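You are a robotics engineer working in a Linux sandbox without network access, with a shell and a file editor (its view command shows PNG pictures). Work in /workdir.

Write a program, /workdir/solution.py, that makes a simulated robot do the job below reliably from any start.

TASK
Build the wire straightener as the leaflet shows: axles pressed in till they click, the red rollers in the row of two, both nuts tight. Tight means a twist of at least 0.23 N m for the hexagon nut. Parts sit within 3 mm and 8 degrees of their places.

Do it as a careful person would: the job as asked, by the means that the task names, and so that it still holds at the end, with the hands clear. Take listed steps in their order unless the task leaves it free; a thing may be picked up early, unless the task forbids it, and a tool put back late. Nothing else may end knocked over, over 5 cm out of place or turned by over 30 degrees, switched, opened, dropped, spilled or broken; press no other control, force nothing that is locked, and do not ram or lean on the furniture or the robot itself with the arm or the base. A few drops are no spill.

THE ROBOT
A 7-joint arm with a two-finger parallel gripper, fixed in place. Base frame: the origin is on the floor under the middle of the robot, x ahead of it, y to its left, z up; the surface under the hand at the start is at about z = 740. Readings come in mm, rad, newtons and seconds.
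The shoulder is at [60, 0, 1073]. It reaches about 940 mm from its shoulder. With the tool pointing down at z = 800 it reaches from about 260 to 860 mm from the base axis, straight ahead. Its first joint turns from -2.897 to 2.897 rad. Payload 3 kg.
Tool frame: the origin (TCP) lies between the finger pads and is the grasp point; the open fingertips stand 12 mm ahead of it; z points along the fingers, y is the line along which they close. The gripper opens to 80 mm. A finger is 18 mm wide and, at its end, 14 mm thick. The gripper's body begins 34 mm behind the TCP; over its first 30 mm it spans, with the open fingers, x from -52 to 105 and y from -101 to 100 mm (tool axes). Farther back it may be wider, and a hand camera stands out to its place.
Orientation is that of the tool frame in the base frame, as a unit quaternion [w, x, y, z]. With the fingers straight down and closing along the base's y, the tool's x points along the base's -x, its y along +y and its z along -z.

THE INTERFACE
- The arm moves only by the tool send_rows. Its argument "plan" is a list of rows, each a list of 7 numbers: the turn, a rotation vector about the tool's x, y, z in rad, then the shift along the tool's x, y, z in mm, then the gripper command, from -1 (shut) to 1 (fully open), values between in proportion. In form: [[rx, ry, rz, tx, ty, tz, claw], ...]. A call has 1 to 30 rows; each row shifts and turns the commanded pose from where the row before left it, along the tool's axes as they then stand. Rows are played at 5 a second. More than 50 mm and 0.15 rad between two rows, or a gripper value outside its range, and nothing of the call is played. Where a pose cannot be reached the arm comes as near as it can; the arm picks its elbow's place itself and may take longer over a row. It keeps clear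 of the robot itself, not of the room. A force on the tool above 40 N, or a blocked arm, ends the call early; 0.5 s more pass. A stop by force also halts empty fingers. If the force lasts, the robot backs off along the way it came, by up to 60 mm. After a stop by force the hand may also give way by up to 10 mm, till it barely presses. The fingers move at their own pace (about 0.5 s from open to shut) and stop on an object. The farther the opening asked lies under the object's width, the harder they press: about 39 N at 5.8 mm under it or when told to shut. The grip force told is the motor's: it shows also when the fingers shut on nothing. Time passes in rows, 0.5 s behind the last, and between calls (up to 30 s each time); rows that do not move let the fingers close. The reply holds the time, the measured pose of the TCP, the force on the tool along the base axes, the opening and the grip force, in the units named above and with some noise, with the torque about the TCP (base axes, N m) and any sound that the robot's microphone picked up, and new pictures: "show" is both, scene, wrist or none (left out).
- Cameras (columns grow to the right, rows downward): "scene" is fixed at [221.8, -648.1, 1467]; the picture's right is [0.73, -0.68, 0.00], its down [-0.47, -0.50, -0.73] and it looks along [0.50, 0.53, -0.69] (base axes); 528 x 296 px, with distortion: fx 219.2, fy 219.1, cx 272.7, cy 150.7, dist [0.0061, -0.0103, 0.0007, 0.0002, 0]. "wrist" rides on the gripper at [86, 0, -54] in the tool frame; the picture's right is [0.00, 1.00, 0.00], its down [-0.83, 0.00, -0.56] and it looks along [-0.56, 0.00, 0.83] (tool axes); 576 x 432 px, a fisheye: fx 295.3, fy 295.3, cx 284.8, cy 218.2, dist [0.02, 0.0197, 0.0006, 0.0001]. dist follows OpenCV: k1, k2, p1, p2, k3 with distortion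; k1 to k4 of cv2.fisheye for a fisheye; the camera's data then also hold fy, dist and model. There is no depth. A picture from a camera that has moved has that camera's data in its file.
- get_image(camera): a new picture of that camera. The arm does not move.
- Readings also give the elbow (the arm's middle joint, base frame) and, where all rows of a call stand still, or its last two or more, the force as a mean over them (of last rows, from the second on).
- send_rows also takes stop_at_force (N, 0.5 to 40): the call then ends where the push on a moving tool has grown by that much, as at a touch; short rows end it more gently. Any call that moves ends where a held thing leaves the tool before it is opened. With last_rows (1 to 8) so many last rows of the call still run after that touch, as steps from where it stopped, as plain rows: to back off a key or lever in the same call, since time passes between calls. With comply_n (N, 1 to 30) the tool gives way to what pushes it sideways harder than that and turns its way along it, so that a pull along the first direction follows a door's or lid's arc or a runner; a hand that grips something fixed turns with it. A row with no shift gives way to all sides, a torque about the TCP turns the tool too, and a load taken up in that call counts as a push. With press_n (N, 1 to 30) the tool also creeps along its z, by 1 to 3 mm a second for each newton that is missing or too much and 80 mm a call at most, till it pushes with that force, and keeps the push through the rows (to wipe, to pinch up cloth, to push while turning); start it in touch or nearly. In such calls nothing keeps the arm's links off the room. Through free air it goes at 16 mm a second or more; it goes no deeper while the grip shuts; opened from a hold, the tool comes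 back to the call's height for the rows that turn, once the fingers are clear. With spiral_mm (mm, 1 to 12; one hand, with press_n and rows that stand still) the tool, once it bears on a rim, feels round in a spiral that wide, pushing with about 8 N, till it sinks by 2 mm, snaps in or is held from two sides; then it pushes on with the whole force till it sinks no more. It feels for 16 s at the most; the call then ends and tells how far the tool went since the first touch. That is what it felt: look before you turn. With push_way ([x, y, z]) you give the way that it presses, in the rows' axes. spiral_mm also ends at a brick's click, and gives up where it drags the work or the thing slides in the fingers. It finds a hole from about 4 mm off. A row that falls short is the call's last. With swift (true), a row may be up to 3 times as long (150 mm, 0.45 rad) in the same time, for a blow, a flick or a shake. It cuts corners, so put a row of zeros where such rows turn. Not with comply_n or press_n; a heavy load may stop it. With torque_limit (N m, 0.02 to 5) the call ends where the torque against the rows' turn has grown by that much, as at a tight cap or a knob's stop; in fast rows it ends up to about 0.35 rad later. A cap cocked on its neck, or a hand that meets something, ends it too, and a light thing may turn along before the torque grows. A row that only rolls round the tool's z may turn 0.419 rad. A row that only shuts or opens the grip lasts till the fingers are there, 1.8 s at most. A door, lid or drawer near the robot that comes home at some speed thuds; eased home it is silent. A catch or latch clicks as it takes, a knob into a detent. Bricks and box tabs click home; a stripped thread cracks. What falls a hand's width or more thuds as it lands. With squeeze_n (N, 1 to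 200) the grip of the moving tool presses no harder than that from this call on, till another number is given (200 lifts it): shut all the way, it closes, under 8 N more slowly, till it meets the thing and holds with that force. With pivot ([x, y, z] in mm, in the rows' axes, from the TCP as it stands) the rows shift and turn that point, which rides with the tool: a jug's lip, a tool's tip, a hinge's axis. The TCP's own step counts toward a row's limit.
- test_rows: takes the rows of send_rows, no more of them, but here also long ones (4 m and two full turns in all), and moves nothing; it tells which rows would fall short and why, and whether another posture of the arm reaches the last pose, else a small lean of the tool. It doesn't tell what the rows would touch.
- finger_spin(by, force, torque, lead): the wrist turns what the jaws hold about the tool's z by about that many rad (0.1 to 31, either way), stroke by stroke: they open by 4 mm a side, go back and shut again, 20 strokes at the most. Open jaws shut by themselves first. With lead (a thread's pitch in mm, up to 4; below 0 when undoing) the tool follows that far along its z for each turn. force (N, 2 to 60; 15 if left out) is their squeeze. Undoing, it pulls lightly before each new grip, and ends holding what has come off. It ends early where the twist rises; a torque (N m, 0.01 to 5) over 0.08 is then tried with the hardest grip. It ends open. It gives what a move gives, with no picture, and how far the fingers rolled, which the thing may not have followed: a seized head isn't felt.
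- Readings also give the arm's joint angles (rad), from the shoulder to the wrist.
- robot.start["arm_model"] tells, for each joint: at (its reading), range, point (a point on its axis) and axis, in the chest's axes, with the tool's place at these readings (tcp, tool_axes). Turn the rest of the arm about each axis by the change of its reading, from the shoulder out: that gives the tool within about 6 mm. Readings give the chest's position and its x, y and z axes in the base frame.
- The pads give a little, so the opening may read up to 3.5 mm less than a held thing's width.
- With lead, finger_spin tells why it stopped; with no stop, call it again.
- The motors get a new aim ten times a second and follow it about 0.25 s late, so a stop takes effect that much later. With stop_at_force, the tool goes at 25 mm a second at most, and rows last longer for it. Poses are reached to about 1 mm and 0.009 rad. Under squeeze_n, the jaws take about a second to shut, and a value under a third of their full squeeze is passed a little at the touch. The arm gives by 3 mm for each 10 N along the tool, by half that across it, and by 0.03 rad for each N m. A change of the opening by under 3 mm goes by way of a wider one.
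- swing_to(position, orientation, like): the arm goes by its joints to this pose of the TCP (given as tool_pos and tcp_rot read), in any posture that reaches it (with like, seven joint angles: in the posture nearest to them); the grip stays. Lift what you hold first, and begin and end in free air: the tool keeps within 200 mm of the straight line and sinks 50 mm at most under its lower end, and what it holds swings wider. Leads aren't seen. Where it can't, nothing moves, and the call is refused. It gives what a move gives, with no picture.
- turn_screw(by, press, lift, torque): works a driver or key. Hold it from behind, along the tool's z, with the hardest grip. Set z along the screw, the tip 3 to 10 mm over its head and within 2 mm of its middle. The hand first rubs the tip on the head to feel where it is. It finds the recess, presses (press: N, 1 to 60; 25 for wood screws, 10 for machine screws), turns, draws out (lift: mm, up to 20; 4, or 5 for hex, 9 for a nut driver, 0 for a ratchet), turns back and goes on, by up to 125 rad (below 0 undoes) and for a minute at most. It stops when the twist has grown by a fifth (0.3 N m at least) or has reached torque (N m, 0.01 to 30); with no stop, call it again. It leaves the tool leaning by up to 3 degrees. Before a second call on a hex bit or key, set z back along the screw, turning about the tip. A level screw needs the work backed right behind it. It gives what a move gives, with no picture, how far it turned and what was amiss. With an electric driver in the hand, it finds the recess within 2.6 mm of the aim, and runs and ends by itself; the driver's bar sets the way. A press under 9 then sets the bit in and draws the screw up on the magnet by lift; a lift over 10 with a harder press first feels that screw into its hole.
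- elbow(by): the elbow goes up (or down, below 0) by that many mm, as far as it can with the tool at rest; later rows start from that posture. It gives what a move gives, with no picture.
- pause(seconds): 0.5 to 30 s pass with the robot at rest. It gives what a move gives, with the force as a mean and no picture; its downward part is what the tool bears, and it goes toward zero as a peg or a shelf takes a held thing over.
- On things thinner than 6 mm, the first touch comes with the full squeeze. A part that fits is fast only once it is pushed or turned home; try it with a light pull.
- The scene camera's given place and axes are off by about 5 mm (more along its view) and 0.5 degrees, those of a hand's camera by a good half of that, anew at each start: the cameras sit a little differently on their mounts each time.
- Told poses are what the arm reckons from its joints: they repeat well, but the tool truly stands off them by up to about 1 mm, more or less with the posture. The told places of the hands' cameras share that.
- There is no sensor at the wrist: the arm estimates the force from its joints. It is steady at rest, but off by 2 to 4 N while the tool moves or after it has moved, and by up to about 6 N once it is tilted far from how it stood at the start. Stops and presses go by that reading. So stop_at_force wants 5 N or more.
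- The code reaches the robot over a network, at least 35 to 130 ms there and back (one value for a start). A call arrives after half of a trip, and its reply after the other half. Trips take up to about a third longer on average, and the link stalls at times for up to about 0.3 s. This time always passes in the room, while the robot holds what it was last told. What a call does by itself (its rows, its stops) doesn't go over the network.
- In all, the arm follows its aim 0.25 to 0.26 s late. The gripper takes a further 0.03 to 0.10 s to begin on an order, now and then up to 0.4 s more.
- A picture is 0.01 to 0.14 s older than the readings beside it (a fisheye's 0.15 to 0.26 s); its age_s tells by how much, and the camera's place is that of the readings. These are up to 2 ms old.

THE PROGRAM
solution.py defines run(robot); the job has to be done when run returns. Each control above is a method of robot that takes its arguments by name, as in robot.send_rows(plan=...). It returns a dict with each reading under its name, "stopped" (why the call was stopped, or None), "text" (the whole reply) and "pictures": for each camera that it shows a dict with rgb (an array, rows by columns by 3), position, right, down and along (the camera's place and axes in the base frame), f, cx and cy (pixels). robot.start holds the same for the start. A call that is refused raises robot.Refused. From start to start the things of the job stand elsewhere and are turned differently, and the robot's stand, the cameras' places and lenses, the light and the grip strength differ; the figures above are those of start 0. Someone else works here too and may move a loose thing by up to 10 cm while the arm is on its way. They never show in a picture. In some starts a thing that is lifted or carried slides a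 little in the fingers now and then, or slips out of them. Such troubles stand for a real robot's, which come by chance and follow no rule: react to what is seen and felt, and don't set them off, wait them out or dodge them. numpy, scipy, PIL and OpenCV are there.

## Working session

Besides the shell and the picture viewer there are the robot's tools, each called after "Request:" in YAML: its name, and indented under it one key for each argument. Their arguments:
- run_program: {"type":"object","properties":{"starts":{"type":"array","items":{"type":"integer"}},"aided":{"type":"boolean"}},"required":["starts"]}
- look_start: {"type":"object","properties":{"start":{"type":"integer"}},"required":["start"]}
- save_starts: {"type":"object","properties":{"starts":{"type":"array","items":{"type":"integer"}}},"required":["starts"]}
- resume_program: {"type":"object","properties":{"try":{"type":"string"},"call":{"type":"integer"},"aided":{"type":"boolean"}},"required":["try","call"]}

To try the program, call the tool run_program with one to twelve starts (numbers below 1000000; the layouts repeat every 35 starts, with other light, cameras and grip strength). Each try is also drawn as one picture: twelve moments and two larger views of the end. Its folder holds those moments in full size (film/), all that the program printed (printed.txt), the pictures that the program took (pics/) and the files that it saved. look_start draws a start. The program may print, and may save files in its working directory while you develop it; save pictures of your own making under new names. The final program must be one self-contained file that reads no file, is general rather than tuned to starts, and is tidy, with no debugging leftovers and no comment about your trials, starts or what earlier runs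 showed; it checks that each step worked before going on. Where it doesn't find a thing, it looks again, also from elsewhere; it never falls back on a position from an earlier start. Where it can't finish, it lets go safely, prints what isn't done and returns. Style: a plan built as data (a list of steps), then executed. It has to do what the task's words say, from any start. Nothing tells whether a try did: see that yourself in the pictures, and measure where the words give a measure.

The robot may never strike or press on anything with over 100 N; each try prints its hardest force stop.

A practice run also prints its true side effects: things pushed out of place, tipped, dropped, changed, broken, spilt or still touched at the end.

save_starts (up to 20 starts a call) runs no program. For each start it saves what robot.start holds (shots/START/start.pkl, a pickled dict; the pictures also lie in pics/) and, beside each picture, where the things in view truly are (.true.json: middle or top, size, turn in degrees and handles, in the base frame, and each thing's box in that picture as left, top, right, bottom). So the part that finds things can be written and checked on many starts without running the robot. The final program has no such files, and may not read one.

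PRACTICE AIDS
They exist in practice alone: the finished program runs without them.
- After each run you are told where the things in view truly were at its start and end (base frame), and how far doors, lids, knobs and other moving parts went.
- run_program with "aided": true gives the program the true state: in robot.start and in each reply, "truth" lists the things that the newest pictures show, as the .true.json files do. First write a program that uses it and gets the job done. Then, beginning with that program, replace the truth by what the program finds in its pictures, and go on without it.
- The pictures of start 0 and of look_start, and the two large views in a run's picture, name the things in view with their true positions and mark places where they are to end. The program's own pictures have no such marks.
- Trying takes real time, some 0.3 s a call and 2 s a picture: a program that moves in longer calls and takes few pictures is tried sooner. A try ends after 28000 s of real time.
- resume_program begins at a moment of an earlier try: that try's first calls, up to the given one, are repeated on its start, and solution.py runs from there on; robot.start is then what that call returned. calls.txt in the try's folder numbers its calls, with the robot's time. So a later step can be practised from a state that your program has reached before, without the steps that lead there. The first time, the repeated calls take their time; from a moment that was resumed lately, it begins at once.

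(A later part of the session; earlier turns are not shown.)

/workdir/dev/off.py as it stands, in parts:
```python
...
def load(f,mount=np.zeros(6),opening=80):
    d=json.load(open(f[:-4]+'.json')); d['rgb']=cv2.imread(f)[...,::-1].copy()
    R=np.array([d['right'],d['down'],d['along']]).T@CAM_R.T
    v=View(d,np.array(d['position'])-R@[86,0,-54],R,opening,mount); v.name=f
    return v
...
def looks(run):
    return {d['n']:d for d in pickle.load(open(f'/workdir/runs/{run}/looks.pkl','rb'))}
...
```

View /workdir/tmp/a.png

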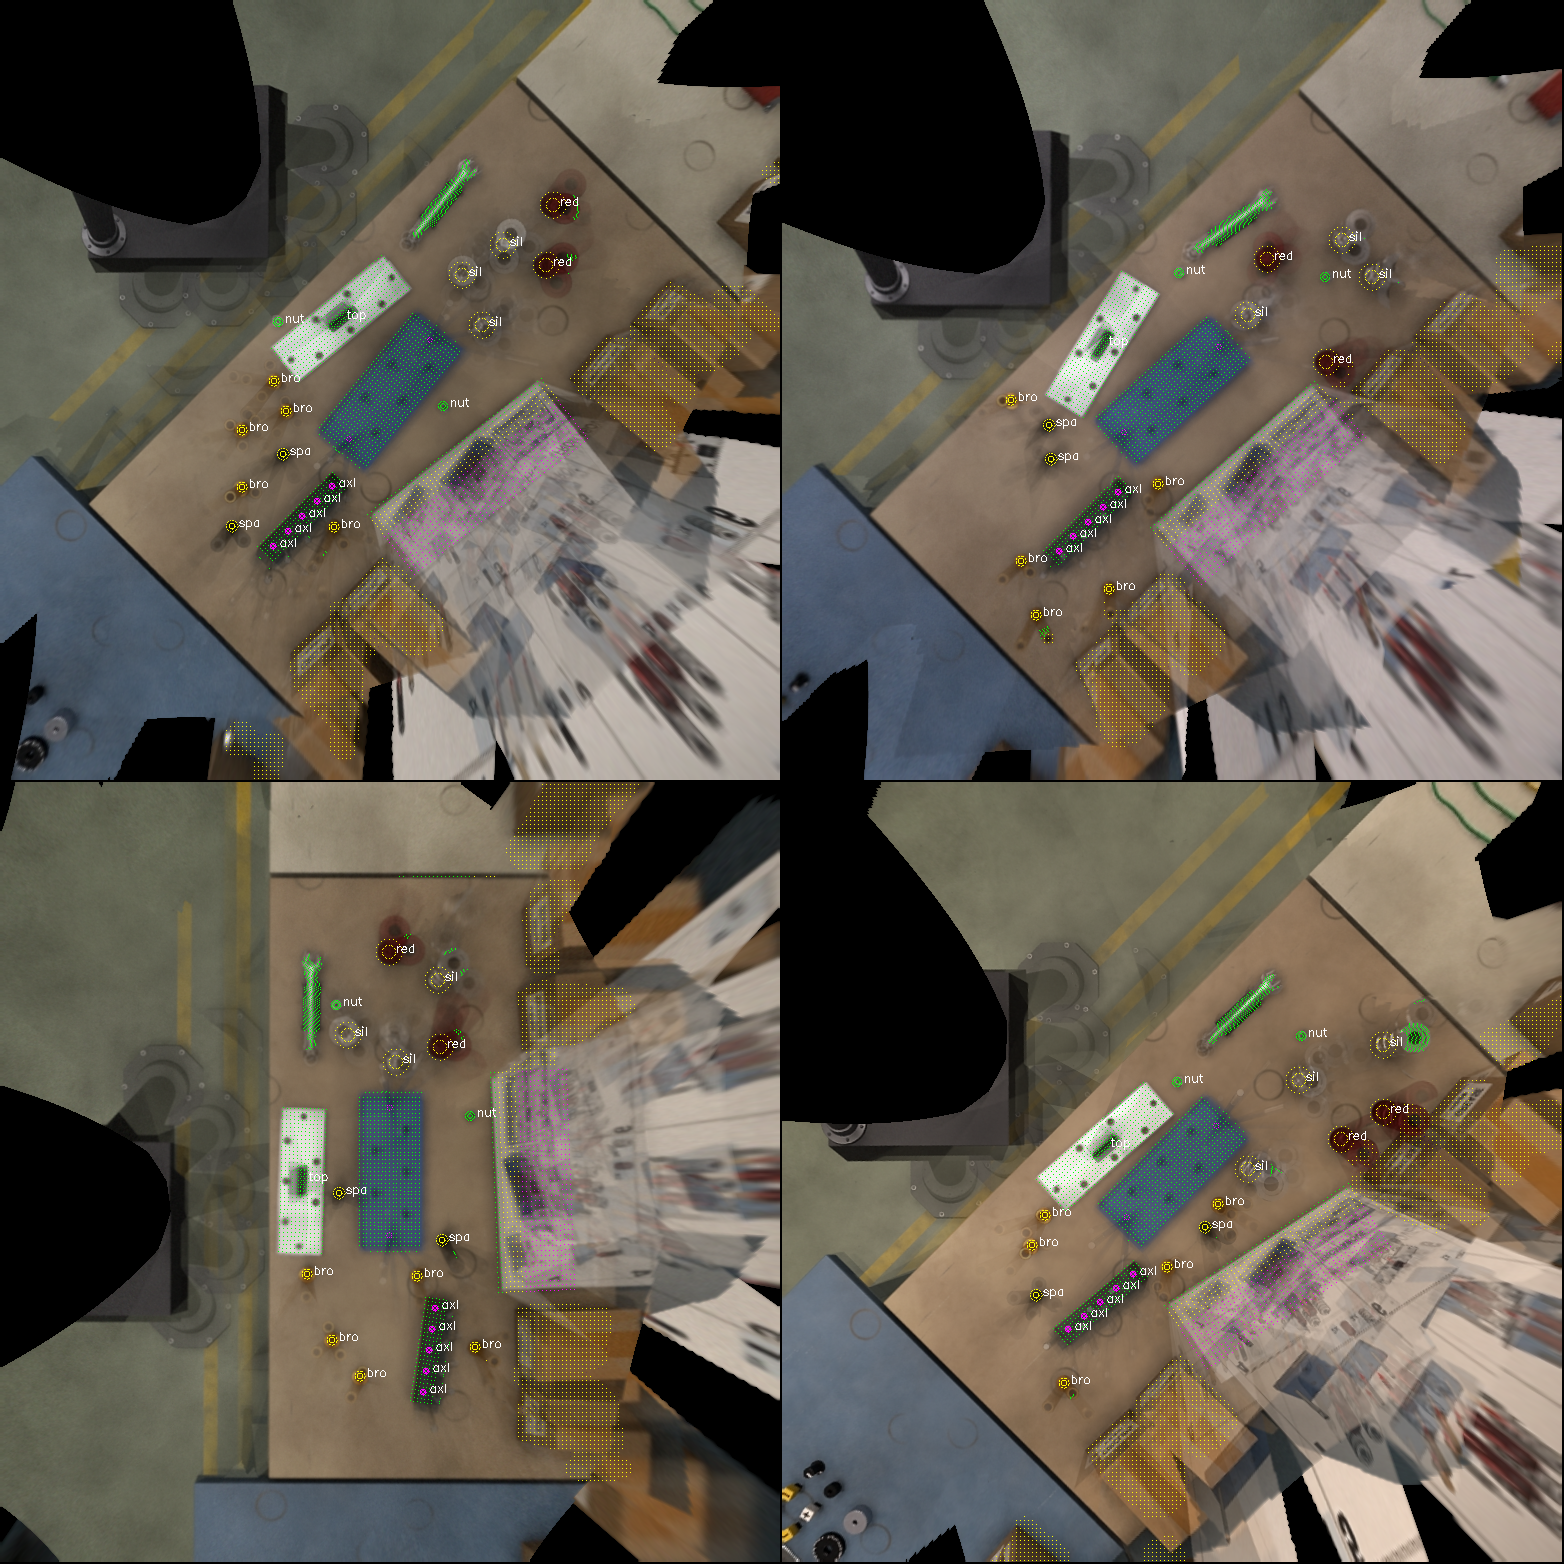

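```bash
cd /workdir && rm tmp/a.png; ls runs/015_start1/pics | grep png | tr '\n' ' ' | cut -c1-700; ls runs/015_start1/pics | grep -c png; python3 -c "
import pickle;L=pickle.load(open('runs/015_start1/looks.pkl','rb'));print(len(L),[d['n'] for d in L][:30])"; grep -n "^read\|^match" runs/015_start2/log.txt | tail -4 | cut -c1-260
```

```text
000_scene.png 000_wrist.png 002_wrist.png 006_wrist.png 008_wrist.png 011_wrist.png 013_wrist.png 016_wrist.png 021_wrist.png 023_wrist.png 026_wrist.png 028_wrist.png 031_wrist.png 033_wrist.png 036_wrist.png 038_wrist.png 041_wrist.png 043_wrist.png 047_wrist.png 049_wrist.png 058_wrist.png 064_wrist.png 067_wrist.png 069_wrist.png 072_wrist.png 074_wrist.png 077_wrist.png 079_wrist.png 082_wrist.png 084_wrist.png 086_wrist.png 091_wrist.png 093_wrist.png 101_wrist.png 106_wrist.png 115_wrist.png 119_wrist.png 122_wrist.png 124_wrist.png 132_wrist.png 137_wrist.png 145_wrist.png 148_wrist.png 152_wrist.png 155_wrist.png 162_wrist.png 167_wrist.png 172_wrist.png 175_wrist.png 179_wrist.png 
194
192 [2, 5, 7, 9, 11, 13, 17, 19, 21, 23, 25, 27, 29, 31, 33, 35, 38, 40, 47, 52, 54, 56, 58, 60, 62, 64, 66, 68, 70, 73]
760:match [ arr  arr arr] -> [(458.2,-516.4,-44.9) 0.77] 
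761:match [ arr  arr arr] -> [(242.2,-272.4,48.1) 0.90] 
762:match [ arr  arr arr] -> [(578.2,-228.4,34.4) 0.86] 
769:read [ [V591 V593 V595 V597 V599 V601 V603 V605 V607 V609]] -> None [top plate@(242.2,-272.4,48.1) nut@(165.2,-561.4,0.0) nut@(139.2,-605.4,0.0)](578.2,-228.4,34.4)
```

```bash
cd /workdir && ls . src dev tmp runs && cat mk.sh && cat src/10_core.py src/15_kinds.py src/20_view.py src/30_fit.py
```

```text
.:
dev
mk.sh
pics
runs
shots
solution.py
src
start0
tmp

dev:
base.py
cam.py
e1.py
e2.py
e3.py
e4.py
e5.py
e6.py
e7.py
e8.py
e9.py
hook.py
off.py

runs:
002_start1
004_start0
005_start0
006_start0
007_start0
008_start0
009_start3
010_start0
011_start0
012_start1
012_start2
012_start3
012_start4
012_start5
012_start6
013_start0
014_start0
015_start1
015_start2

src:
10_core.py
15_kinds.py
20_view.py
30_fit.py
35_find.py
40_scene.py
45_hand.py
50_arm.py
60_build.py

tmp:
_all.py
b.png
fix0.npy
lg.py
m.py
m1.png
m2.png
map.py
mont.py
mounts.pkl
t.py
t1.py
t10.py
t2.py
t3.py
t4.py
t5.py
t6.py
t7.py
t8.py
t9.py
tab.py
v.py
w0.png
#!/bin/bash
cd /workdir; python3 - "$@" <<'P'
import glob,sys
s='\n\n'.join(open(f).read() for f in sorted(glob.glob('src/*.py')))
for f in sys.argv[1:]: s+=open(f'dev/{f}.py').read()
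open('solution.py','w').write(s); compile(s,'solution.py','exec'); print(len(s.splitlines()),'lines')
P
"""Builds the wire straightener in the leaflet's order. Lengths are in mm, angles in rad."""
from collections import namedtuple
from dataclasses import dataclass, field
from functools import lru_cache, partial

import cv2
import numpy as np
from scipy import ndimage
from scipy.optimize import least_squares
from scipy.spatial import cKDTree
from scipy.spatial.transform import Rotation

UP = np.array([0.0, 0.0, 1.0])
SHOULDER = np.array([60.0, 0.0, 1073.0])
TABLE = 740.0
BED_TOP = TABLE + 18
STUD_TOP = TABLE + 120
BED_SIZE = np.array([296.0, 120.0])
PLATE_SIZE = np.array([288.0, 86.0])
RACK_SIZE = np.array([210.0, 42.0])
ROW_OF_THREE = np.array([[-80.0, 29.0], [0.0, 29.0], [80.0, 29.0]])
ROW_OF_TWO = np.array([[-40.0, -29.0], [40.0, -29.0]])
HOLES = np.vstack([ROW_OF_THREE, ROW_OF_TWO])
STUDS = np.array([[-128.0, 0.0], [128.0, 0.0]])


def wrap(angle, period=2 * np.pi):
    return (angle + period / 2) % period - period / 2


def heading(angle):
    return np.array([np.cos(angle), np.sin(angle), 0.0])


def azimuth(p):
    return float(np.arctan2(p[1], p[0]))


def apart(a, b):
    return float(np.hypot(a[0] - b[0], a[1] - b[1]))


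def at_height(p, z):
    return np.array([p[0], p[1], z], float)


def turn_z(angle):
    c, s = np.cos(angle), np.sin(angle)
    return np.array([[c, -s, 0], [s, c, 0], [0, 0, 1]])


class Frame(namedtuple("Frame", "x y yaw")):
    """A place and a turn on the table."""

    def world(self, local, z):
        local = np.asarray(local, float)
        c, s = np.cos(self.yaw), np.sin(self.yaw)
        u, v = local[..., 0], local[..., 1]
        return np.stack([self.x + c * u - s * v, self.y + s * u + c * v, z + 0 * u], -1)

    def local(self, points):
        return (np.asarray(points, float)[..., :2] - self[:2]) @ turn_z(self.yaw)[:2, :2]

    def turned(self, angle):
        return self._replace(yaw=self.yaw + angle)


class Pose(namedtuple("Pose", "p yaw lean", defaults=[0.0])):
    """The tool, fingers down, camera behind the heading yaw; a lean above 0 raises the camera."""

    @property
    def R(self):
        c, s = np.cos(self.lean), np.sin(self.lean)
        return turn_z(self.yaw) @ np.array([[-c, 0, -s], [0, 1, 0], [s, 0, -c]])

    def shifted(self, by):
        return self._replace(p=self.p + by)

    def at(self, z):
        return self._replace(p=at_height(self.p, z))
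@dataclass(frozen=True)
class Kind:
    """A sort of part, with the heights of its foot when loose and when fitted.

    The fingers take it grip mm under its top. Each mark is a ring by which it is known:
    (height over the foot, inner radius, outer radius, material, share that rules it out,
    share that confirms it).
    """
    name: str
    radius: float
    bore: float
    height: float
    seat: float
    marks: tuple = ()
    foot: float = TABLE
    grip: float = 7.0


AXLE = Kind("axle", 6, 0, 100, BED_TOP - 12, foot=TABLE + 4, grip=9, marks=(
    (100, 0, 4, "steel", 0.15, 0.8), (100, 9, 14, "steel", 1.0, 0.3), (26, 10, 18, "rack", 0.15, 0.7)))
LINER = Kind("bronze liner", 10, 6.3, 76, BED_TOP, marks=(
    (3, 6, 13, "bronze", 0.15, 0.9), (3, 21, 27, "bronze", 0.9, 0.3), (40, 0, 8, "bronze", 0.15, 0.9),
    (70, 0, 8, "bronze", 0.15, 0.7), (76, 15, 20, "bronze", 1.0, 0.4)))
SPACER = Kind("spacer tube", 12, 5.5, 77, BED_TOP, marks=(
    (5, 0, 9, "black", 0.15, 0.8), (5, 17, 22, "black", 0.9, 0.3), (40, 0, 9, "black", 0.15, 0.8),
    (77, 0, 4, "black", 0.15, 0.9), (77, 17, 22, "black", 0.9, 0.3)))
RED = Kind("red roller", 26, 10.75, 72, BED_TOP + 3, marks=(
    (72, 14, 24, "red", 0.15, 0.9), (72, 0, 8, "red", 1.0, 0.3), (72, 30, 36, "red", 1.0, 0.4),
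    (30, 10, 22, "red", 0.15, 0.8)))
SILVER = Kind("silver roller", 26, 10.75, 72, BED_TOP + 3, marks=(
    (72, 14, 24, "steel", 0.15, 0.9), (72, 0, 8, "black", 0.1, 0.7), (72, 30, 36, "steel", 1.0, 0.4)))
PLATE = Kind("top plate", 8, 0, 28, BED_TOP + 77)
NUT = Kind("nut", 8.5, 5.1, 8, BED_TOP + 83, grip=-5, marks=(
    (8, 6, 8.5, "steel", 0.3, 0.8), (8, 15, 21, "steel", 0.5, 0.15), (0, 15, 24, "bench", 0.3, 0.7)))

Step = namedtuple("Step", "kind seat")
PLAN = [*(Step(AXLE, hole) for hole in HOLES),
        *(Step(LINER, hole) for hole in HOLES),
        *(Step(SPACER, stud) for stud in STUDS),
        *(Step(RED, hole) for hole in ROW_OF_TWO),
        *(Step(SILVER, hole) for hole in ROW_OF_THREE),
        Step(PLATE, np.zeros(2)),
        *(Step(NUT, stud) for stud in STUDS)]
def ramp(x, zero, one):
    return np.clip((x - zero) / (one - zero), 0, 1)


class View:
    """One picture of the hand camera; its tones are logarithms relative to the bench's top."""

    def __init__(self, picture, tool_p, tool_R, opening, mount):
        self.rgb = np.asarray(picture["rgb"])[..., :3].astype(np.float32)
        self.focal = np.array([picture["f"], picture["fy"]], float)
        self.centre = np.array([picture["cx"], picture["cy"]], float)
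        self.dist = np.array(picture["dist"], float)
        self.told_p = np.array(picture["position"], float)
        axes = np.array([picture["right"], picture["down"], picture["along"]], float).T
        self.told_R = Rotation.from_matrix(axes).as_matrix()
        self.tool_p, self.tool_R, self.opening = tool_p, tool_R, opening
        self.remount(mount)
        self.tones = self._tones()
        self.open = self._past_the_hand()
        self.material = lru_cache(None)(partial(material, self.tones))

    def remount(self, mount):
        self.p = self.told_p + self.told_R @ mount[:3]
        self.R = self.told_R @ Rotation.from_rotvec(mount[3:]).as_matrix()

    def _tones(self):
        r, g, b = np.log(cv2.GaussianBlur(self.rgb, (0, 0), 0.7) + 4).transpose(2, 0, 1)
        tones = np.dstack([r - g, g - b, (r + g + b) / 3])
        smooth = cv2.blur(tones, (5, 5))[::3, ::3]
        grey_body = np.median(smooth[-3:, 20:45].reshape(-1, 3), 0)
        bench = grey_body + [0.12, 0.18, 0.0]
        for _ in range(4):
            alike = np.abs(smooth[..., :2] - bench[:2]).max(-1) < 0.06
            if alike.mean() > 0.02:
                bench = np.median(smooth[alike], 0)
        return tones - bench.astype(np.float32)

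    def _past_the_hand(self):
        """1 where the camera sees past the gripper's body and fingers."""
        height, width = self.rgb.shape[:2]
        pixels = np.stack(np.meshgrid(np.arange(0, width, 2) + 0.5, np.arange(0, height, 2) + 0.5), -1)
        rays = self.rays(pixels) @ self.tool_R
        eye = (self.p - self.tool_p) @ self.tool_R
        free = np.linalg.norm(pixels - self.centre, axis=-1) < 1.1 * self.focal[0]
        for x in (22, 10, 0, -10):
            _, y, z = (eye + rays * ((x - eye[0]) / np.minimum(rays[..., :1], -1e-3))).transpose(2, 0, 1)
            out = np.abs(y) - self.opening / 2
            free &= z > -33 if x > 10 else (z > 15) | (out < -3) | (out > 22 - 0.4 * z)
        free[[0, -1]] = free[:, [0, -1]] = False
        return cv2.resize(free.astype(np.float32), (width, height))

    def _stretch(self, theta):
        return np.polyval([*self.dist[::-1], 1.0], theta * theta)

    def project(self, points):
        c = (np.asarray(points, float) - self.p) @ self.R
        r = np.hypot(c[..., 0], c[..., 1]) + 1e-9
        theta = np.arctan2(r, c[..., 2])
        return c[..., :2] * (theta * self._stretch(theta) / r)[..., None] * self.focal + self.centre

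    def rays(self, pixels):
        xy = (np.asarray(pixels, float) - self.centre) / self.focal
        r = np.hypot(xy[..., 0], xy[..., 1]) + 1e-9
        theta = r
        for _ in range(6):
            theta = r / self._stretch(theta)
        side = xy * (np.sin(theta) / r)[..., None]
        return np.concatenate([side, np.cos(theta)[..., None]], -1) @ self.R.T

    def on_plane(self, pixels, z):
        rays = self.rays(pixels)
        return self.p + rays * ((z - self.p[2]) / np.minimum(rays[..., 2], -1e-3))[..., None]

    def sample(self, image, points):
        return read(image, self.project(points))


def read(image, pixels):
    """The image at pixels of shape (rows, columns, 2); 0 outside it."""
    return cv2.remap(image, pixels.astype(np.float32), None, cv2.INTER_LINEAR)
BRIGHTER, BLUER, ANY = (0.58, 0.58, 0.58), (-0.7, 0.0, 0.7), (0.0, 0.0, 0.0)
DARKER = (-0.58, -0.58, -0.58)
Fit = namedtuple("Fit", "values support")


def circle(centre, radius, axes=np.eye(3), count=36):
    angle = np.linspace(0, 2 * np.pi, count, endpoint=False)[:, None]
    return centre + radius * (np.cos(angle) * axes[:, 0] + np.sin(angle) * axes[:, 1])


def rectangle(frame, size, z):
    corners = np.array([[1, 1], [-1, 1], [-1, -1], [1, -1], [1, 1]]) * size / 2
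    return [frame.world(np.linspace(a, b, int(np.linalg.norm(b - a) / 6))[1:-1], z)
            for a, b in zip(corners, corners[1:])]


def trace(view, outline, span):
    """The strongest edge within span pixels across each point of an outline.

    An outline lists lines that run anticlockwise round a thing, each with the colour by which
    the inside stands out. Returns edge pixels, normals, and which points are in sight and clear.
    """
    lines = [view.project(points) for points, _ in outline]
    at = np.vstack(lines)
    along = np.vstack([np.gradient(line, axis=0) for line in lines])
    out = along[:, ::-1] * [-1, 1] / (np.linalg.norm(along, axis=1, keepdims=True) + 1e-9)
    contrast = np.vstack([np.tile(colour, (len(points), 1)) for points, colour in outline])
    offsets = np.arange(-span - 2, span + 2.01, 0.25)
    probes = at[:, None] + out[:, None] * offsets[:, None]
    fall = -4 * ndimage.gaussian_filter1d(read(view.rgb, probes), 3, axis=1, order=1, mode="nearest")
    strength = np.where(contrast.any(1)[:, None], np.einsum("nkc,nc->nk", fall, contrast),
                        np.linalg.norm(fall, axis=2))
    peak = (strength >= np.roll(strength, 1, 1)) & (strength >= np.roll(strength, -1, 1))
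    strength = strength * peak * (np.abs(offsets) <= span)
    best = (strength * (1 - 0.5 * (offsets / span) ** 2)).argmax(1)
    each = np.arange(len(at))
    in_sight = read(view.open, at[None])[0] > 0.9
    return probes[each, best], out, in_sight, in_sight & (strength[each, best] > 3.5)


def fit(views, outline, guess, spread, spans=(6, 3, 2)):
    """Shifts the values, each by about its spread at most, till outline(values, view) lies on edges."""
    values = guess = np.array(guess, float)
    for span in spans:
        traces = [trace(view, outline(values, view), span) for view in views]

        def misses(trial):
            parts = []
            for view, (edge, out, _, clear) in zip(views, traces):
                points = np.vstack([line for line, _ in outline(trial, view)])
                parts.append(((view.project(points) - edge) * out).sum(1)[clear])
            return np.concatenate(parts + [0.5 * (trial - guess) / spread])

        values = least_squares(misses, values, loss="cauchy", f_scale=span / 4, x_scale=spread,
                               max_nfev=12).x
    hits = np.abs(misses(values)[:-len(values)]) < 0.8
    return Fit(values, hits.sum() / max(sum(t[2].sum() for t in traces), 20))


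def bed_outline(frame, holes):
    rims = [(circle(frame.world(hole, BED_TOP), 6.2, count=24), DARKER) for hole in holes]
    return rims + [(side, BLUER) for side in rectangle(frame, BED_SIZE, BED_TOP)]


def part_outline(kind, frame, foot, slack=(0.0, 0.0)):
    """The edges on top of a standing part; slack widens its outer and its inner rim."""
    if kind is PLATE:
        holes = [(hole, 7.2) for hole in HOLES] + [(stud, 6.2) for stud in STUDS]
        rims = [circle(frame.world(at, foot + 6), radius + slack[1], count=24) for at, radius in holes]
        return [(line, ANY) for line in rims + rectangle(frame, PLATE_SIZE, foot + 6)]
    top = at_height(frame, foot + kind.height)
    if kind is NUT:
        flat = [[kind.radius + slack[0], along] for along in np.linspace(-3.5, 3.5, 6)]
        flats = [frame.turned((k + 0.5) * np.pi / 3).world(flat, top[2]) for k in range(6)]
        return [(line, ANY) for line in flats + [circle(top, kind.bore + slack[1], count=18)]]
    if kind is AXLE:
        return [(circle(top - UP, kind.radius - 0.6 + slack[0]), ANY)]
    return [(circle(top - 0.5 * UP, kind.radius - 0.4 + slack[0]), ANY),
            (circle(top - (kind.radius > 20) * 1.5 * UP, kind.bore + slack[1], count=54), DARKER)]


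def fit_part(views, kind, guess, foot):
    """The exact place of a standing part, and the share of its outline that the views bear out."""
    def outline(values, view):
        return part_outline(kind, Frame(*values[:3]), foot, values[3:])

    turns = {PLATE: (0, np.pi), NUT: np.arange(4) * np.pi / 12}.get(kind, [0])
    spans = (10, 5, 3, 2) if kind is PLATE else (4, 3, 2)
    fits = [fit(views, outline, [*guess.turned(turn), 0, 0], [4, 4, 0.15, 0.3, 0.3], spans)
            for turn in turns]
    values, support = max(fits, key=lambda result: result.support)
    return Frame(*values[:3]), support


def calibrate(views, bed):
    """Fits the bed's place and the camera's mount to several views of the bare bed."""
    def outline(values, view):
        view.remount(values[3:])
        return bed_outline(Frame(*values[:3]), HOLES)

    spread = [10, 10, 0.1, 3, 3, 4, 0.006, 0.006, 0.006]
    fits = [fit(views, outline, [*bed.turned(turn), *np.zeros(6)], spread, (12, 8, 4, 2, 2))
            for turn in (0, np.pi)]
    return max(fits, key=lambda result: result.support)
```

```bash
cd /workdir && cat src/35_find.py src/40_scene.py src/45_hand.py
```

```text
def material(tones, name):
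    """How much each pixel looks like the material, from 0 to 1."""
    red, yellow, light = tones[..., 0], tones[..., 1], tones[..., 2]
    warm = red + yellow
    if name == "bench":
        return ramp(np.maximum(np.abs(red), np.abs(yellow) * 0.8), 0.1, 0.06) * ramp(light, -0.9, -0.6)
    if name == "steel":
        return ramp(warm, -0.12, -0.24) * ramp(warm, -0.65, -0.5) * ramp(light, -0.7, -0.45)
    if name == "rack":
        return ramp(warm, -0.12, -0.24) * ramp(warm, -0.7, -0.55) * ramp(light, 0.0, -0.25)
    if name == "black":
        return ramp(light, -0.55, -0.85) * ramp(warm, 0.5, 0.3)
    if name == "blue":
        return ramp(warm, -0.5, -0.7)
    if name == "bronze":
        return ramp(yellow, 0.15, 0.35) * ramp(red, 0.75, 0.6)
    if name == "carton":
        return ramp(warm, 0.1, 0.18) * ramp(red, 0.5, 0.4)
    return ramp(red, 0.4, 0.6)


def ring(inner, outer, pitch):
    reach = int(outer / pitch) + 1
    r = np.hypot(*np.mgrid[-reach:reach + 1, -reach:reach + 1]) * pitch
    kernel = ramp(r, outer + pitch / 2, outer - pitch / 2) * ramp(r, inner - pitch, inner)
    return (kernel / kernel.sum()).astype(np.float32)


class Map:
    """Several views laid over each other as seen from above; they agree at a surface's true height."""

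    def __init__(self, views, centre, reach, pitch=2.0):
        self.views, self.pitch = views, pitch
        self.size = 4 * int(np.ceil(reach / pitch / 2))
        self.corner = np.array(centre[:2], float) - pitch * (self.size - 1) / 2
        self._cache = {}

    def place(self, row, column):
        return self.corner + self.pitch * np.stack([column, row], -1)

    @property
    def places(self):
        return self.place(*np.mgrid[:self.size, :self.size])

    def layers(self, name, z):
        """Each view's material at height z, and its weight: nearer views count for more."""
        ticks = np.arange(self.size // 4) * 4 + 1.5
        xy = self.place(*np.meshgrid(ticks, ticks, indexing="ij"))
        points = np.dstack([xy, np.full(xy.shape[:2], z)])
        for view in self.views:
            distance = np.linalg.norm(points - view.p, axis=-1)
            weight = ((view.p[2] - z) / distance) ** 2 * (300 / distance) ** 3
            coarse = np.dstack([view.project(points), weight]).astype(np.float32)
            fine = cv2.resize(coarse, (self.size, self.size))
            yield read(view.material(name), fine[..., :2]), read(view.open, fine[..., :2]) * fine[..., 2]

    def share(self, name, z):
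        if (name, z) not in self._cache:
            total, weights = 0.0, 1e-4
            for layer, weight in self.layers(name, z):
                total, weights = total + layer * weight, weights + weight
            self._cache[name, z] = total / weights
        return self._cache[name, z]

    def likeness(self, kind, foot):
        """How well a standing part of the kind would explain the views, at every place."""
        score = 1.0
        for height, inner, outer, name, *limits in kind.marks:
            kernel = ring(inner, outer, self.pitch)
            score = score * ramp(cv2.filter2D(self.share(name, foot + height), -1, kernel), *limits)
        return cv2.GaussianBlur(score, (0, 0), 1.5 / self.pitch)

    def peaks(self, score, spacing, least):
        """The places of the score's peaks, with their scores, best first."""
        highest = ndimage.maximum_filter(score, int(spacing / self.pitch) + 1)
        rows, columns = np.nonzero((score >= highest) & (score > least))
        found = []
        for k in np.argsort(-score[rows, columns]):
            place = Frame(*self.place(rows[k], columns[k]), 0.0)
            if all(apart(place, other) > spacing for other, _ in found):
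                found.append((place, float(score[rows[k], columns[k]])))
        return found

    def match(self, share, pattern, yaws, where=True):
        """The frame in which the share is most inside and least outside the pattern, and the score."""
        reach = int(260 / self.pitch)
        offsets = np.dstack(np.mgrid[-reach:reach + 1, -reach:reach + 1][::-1]) * self.pitch
        best = None, -np.inf
        for yaw in yaws:
            inside, outside = pattern(*Frame(0, 0, yaw).local(offsets).transpose(2, 0, 1))
            kernel = (inside / inside.sum() - outside / outside.sum()).astype(np.float32)
            score = cv2.filter2D(share, -1, kernel, borderType=cv2.BORDER_CONSTANT) * where
            at = np.unravel_index(score.argmax(), score.shape)
            if score[at] > best[1]:
                best = Frame(*self.place(*at), yaw), float(score[at])
        return best

    def slab(self, name, z, size, where=True):
        def pattern(u, v):
            out = np.maximum(np.abs(u) - size[0] / 2, np.abs(v) - size[1] / 2)
            return out < 0, (out > 0) & (out < 24)

        return self.match(self.share(name, z), pattern, np.arange(0, np.pi, 0.04), where)

    def leaflet(self, away, where):
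        """The middle of the leaflet's foot, turned away from the robot."""
        def pattern(u, v):
            paper = (u > 0) & (np.abs(v) < 210)
            return paper & (u < 90), ~paper & (np.abs(u - 10) < 40) & (np.abs(v) < 245)

        return self.match(self.share("steel", TABLE), pattern, away + np.arange(-0.8, 0.8, 0.04), where)

    def cells(self, mask):
        return self.place(*np.nonzero(mask))

    def disc(self, diameter):
        return cv2.getStructuringElement(cv2.MORPH_ELLIPSE, (int(diameter / self.pitch) | 1,) * 2)

    def bench(self):
        """The mask of the bench that lies round the map's middle."""
        top = (self.share("bench", TABLE) > 0.7).astype(np.uint8)
        labels, _ = ndimage.label(cv2.morphologyEx(top, cv2.MORPH_OPEN, self.disc(14)))
        inner = labels[self.size // 3:-self.size // 3, self.size // 3:-self.size // 3]
        ours = labels == np.bincount(inner[inner > 0], minlength=1).argmax()
        hull = cv2.convexHull(cv2.findNonZero(ours.astype(np.uint8)))
        return cv2.fillConvexPoly(np.zeros_like(top), hull, 1) > 0
@dataclass(eq=False)
class Part:
    kind: Kind
    place: Frame
    foot: float

    @property
    def top(self):
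        return self.foot + self.kind.height

    def cloud(self):
        if self.kind is PLATE:
            return np.vstack([block(self.place, PLATE_SIZE, self.foot + 6),
                              block(self.place, np.array([60.0, 16.0]), self.top)])
        rings = [circle(at_height(self.place, 0), self.kind.radius * k, count=20) for k in (1, 0.5)]
        return pillars(np.vstack(rings), self.top)


def pillars(places, tops):
    """Points from the tops down to the bench."""
    tops = np.column_stack([places[:, :2], np.broadcast_to(tops, len(places))])
    points = (tops - np.arange(0, 280, 14)[:, None, None] * UP).reshape(-1, 3)
    return points[points[:, 2] > TABLE]


def block(frame, size, top):
    u, v = (np.linspace(-side / 2, side / 2, int(side / 8) + 2) for side in size)
    return pillars(frame.world(np.dstack(np.meshgrid(u, v)).reshape(-1, 2), 0), top)


class Scene:
    """What stands where: the bed with what is fitted, the loose parts, and the things to keep off."""

    def __init__(self):
        self.bed = None
        self.rack = None
        self.done = []
        self.loose = []
        self.fixtures = np.zeros((0, 3))
        self.room = np.zeros((0, 2))

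    def wanted(self, kind):
        return sum(step.kind is kind for step in PLAN[len(self.done):])

    def fitted(self, step):
        return Part(step.kind, Frame(*self.bed.world(step.seat, 0)[:2], self.bed.yaw), step.kind.seat)

    def cloud(self, loose, steps=None):
        """Points on everything that the hand could touch, with these parts loose and these fitted."""
        studs = [pillars(circle(stud, 5, count=8), STUD_TOP) for stud in self.bed.world(STUDS, 0)]
        parts = loose + [self.fitted(step) for step in (self.done if steps is None else steps)]
        clouds = [self.fixtures, block(self.bed, BED_SIZE, BED_TOP), *studs]
        if self.rack:
            clouds.append(block(self.rack, RACK_SIZE, TABLE + 30))
        return np.vstack(clouds + [part.cloud() for part in parts])

    def read(self, views):
        """Finds the loose parts and the things round them in views of the whole bench."""
        fine, rough = Map(views, self.bed, 784), Map(views, self.bed, 784, 4.0)
        bench = fine.bench()
        area = bench & ~covers(self.bed, BED_SIZE + 8, fine.places)
        self.loose, self.fixtures = [], np.zeros((0, 3))
        leaflet, score = rough.leaflet(azimuth(self.bed), area[::2, ::2])
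        if score > 0.5:
            sheet = np.dstack(np.mgrid[0:160:8, -220:221:10]).reshape(-1, 2)
            self.fixtures = pillars(leaflet.world(sheet, 0), TABLE + 12 + np.minimum(1.8 * sheet[:, 0], 258))
            area &= ~covers(Frame(*leaflet.world([200, 0], 0)[:2], leaflet.yaw), [412, 440], fine.places)
        plate, score = rough.slab("steel", TABLE + 6, PLATE_SIZE, area[::2, ::2])
        if score > 0.5 and self.wanted(PLATE):
            self.loose.append(Part(PLATE, plate, TABLE))
            area &= ~covers(plate, PLATE_SIZE + 10, fine.places)
        rack, score = rough.slab("rack", TABLE + 30, RACK_SIZE, area[::2, ::2])
        self.rack = rack if score > 0.3 else None
        for kind in (RED, SILVER, LINER, SPACER, AXLE, NUT):
            peaks = fine.peaks(fine.likeness(kind, kind.foot) * area, 2 * kind.radius + 8, 0.5)
            for place, _ in peaks[:self.wanted(kind)]:
                self.loose.append(Part(kind, place, kind.foot))
                area &= np.linalg.norm(fine.places - place[:2], axis=-1) > kind.radius + 12
        if self.rack:
            area &= ~covers(self.rack, RACK_SIZE + 16, fine.places)
        self._note_clutter(fine, bench, area)

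    def _note_clutter(self, fine, bench, area):
        """Cartons count as high, all else that is not bare bench as low."""
        sparse = np.zeros_like(area)
        sparse[::4, ::4] = True
        cartons = (fine.share("carton", TABLE + 45) > 0.5) & (np.linalg.norm(fine.places, axis=-1) > 500)
        cartons = cv2.morphologyEx(cartons.astype(np.uint8), cv2.MORPH_OPEN, fine.disc(44))
        taken = (fine.share("bench", TABLE) < 0.4) & (cv2.erode(area.astype(np.uint8), fine.disc(14)) > 0)
        high = taken & (cv2.dilate(cartons, fine.disc(170)) > 0) | (cartons > 0)
        self.fixtures = np.vstack([self.fixtures, pillars(fine.cells(high & sparse), TABLE + 95),
                                   pillars(fine.cells(taken & ~high)[::4], TABLE + 35)])
        self.room = fine.cells((cv2.erode(bench.astype(np.uint8), fine.disc(140)) > 0) & sparse)


def covers(frame, size, places):
    return (np.abs(frame.local(places)) < np.array(size) / 2).all(-1)
def hand_boxes(opening):
    """The hand as boxes that run back along the tool: x from, x to, |y| from, |y| to, z of the front."""
    pad = opening / 2
    return np.array([[-10.5, 10.5, pad, pad + 15, 12], [-10.5, 10.5, pad, pad + 20, -6],
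                     [-11, 11, 0, pad + 27, -22], [-23, 23, 0, 102, -35], [-33, 33, 0, 102, -60],
                     [-53, 0, 0, 18, -47], [75, 115, 0, 16, -50], [0, 115, 0, 25, -85],
                     [-55, 55, 0, 95, -112], [-75, 75, 0, 100, -200]])


def clearance(pose, opening, cloud):
    """The least gap between the hand and the points."""
    x, y, z = ((cloud - pose.p) @ pose.R).T
    boxes = hand_boxes(opening)[:, :, None]
    dx = np.maximum(np.maximum(boxes[:, 0] - x, x - boxes[:, 1]), 0)
    dy = np.maximum(np.maximum(boxes[:, 2] - np.abs(y), np.abs(y) - boxes[:, 3]), 0)
    dz = np.maximum(z - boxes[:, 4], 0)
    return float(np.sqrt((dx ** 2 + dy ** 2 + dz ** 2).min(initial=1e4)))


def over_bench(pose):
    """The height of the hand's lowest corner over the bench."""
    boxes = hand_boxes(0)
    heights = boxes[:, :2] * pose.R[2, 0] + boxes[:, 4:] * pose.R[2, 2]
    return pose.p[2] + heights.min() - TABLE


def near(cloud, place, reach=260):
    return cloud[np.linalg.norm(cloud[:, :2] - np.array(place[:2]), axis=1) < reach]


def strain(pose):
    """How awkward the pose is for the arm: stretched, cramped or twisted."""
    wrist = pose.p - 210 * pose.R[:, 2]
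    reach = apart(wrist, SHOULDER)
    twist = pose.yaw - azimuth(wrist - SHOULDER)
    if not (265 < reach < 805 and -2.5 < twist < 4.0):
        return np.inf
    stretched = max(reach - 780 + 35 * abs(pose.lean), 0) + max(305 - reach, 0)
    return 0.6 * stretched + 1.5 * abs(twist) + 12 * max(-1.7 - twist, twist - 3.2, 0)


def ranked(poses, opening, cloud, least=2.5):
    """The poses that keep clear of the points, each with its cost, the best first."""
    rated = []
    for pose in poses:
        cost = strain(pose)
        if np.isfinite(cost) and over_bench(pose) > 0.5:
            gap = clearance(pose, opening, cloud)
            if gap > least:
                rated.append((cost + 100 * abs(pose.lean) + 120 / min(gap, 18), pose))
    return sorted(rated, key=lambda pair: pair[0])


def yaws_round(place, offset=0.0, period=np.pi / 12):
    """The tool's yaws, a period apart, over the wrist's whole range at that place."""
    first = azimuth(place) - 2.6
    return np.arange(first + (offset - first) % period, first + 6.7, period)


def grasps(part):
    """The poses from which the fingers could take a standing part."""
    kind = part.kind
    if kind is PLATE:
        return [Pose(at_height(part.place, part.top - kind.grip), yaw)
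                for yaw in yaws_round(part.place, part.place.yaw, np.pi)]
    yaws = yaws_round(part.place, part.place.yaw, np.pi / 3 if kind is NUT else np.pi / 12)
    poses = [Pose(at_height(part.place, part.top - kind.grip), yaw, lean)
             for yaw in yaws for lean in (0.0, 0.2, -0.2, 0.4, -0.4, 0.6, -0.6)]
    if kind is NUT:
        poses = [pose.shifted((1.2 - over_bench(pose)) * UP) for pose in poses]
    return poses


@dataclass
class Hold:
    """A part in the fingers: its foot in the tool's frame, and the tool's lean and yaw against it."""
    kind: Kind
    foot: np.ndarray
    lean: float
    yaw: float

    def pose(self, place, foot, yaw):
        """The tool's pose that stands the part at that place and height."""
        pose = Pose(at_height(place, foot), yaw, self.lean)
        return pose.shifted(-pose.R @ self.foot)
```

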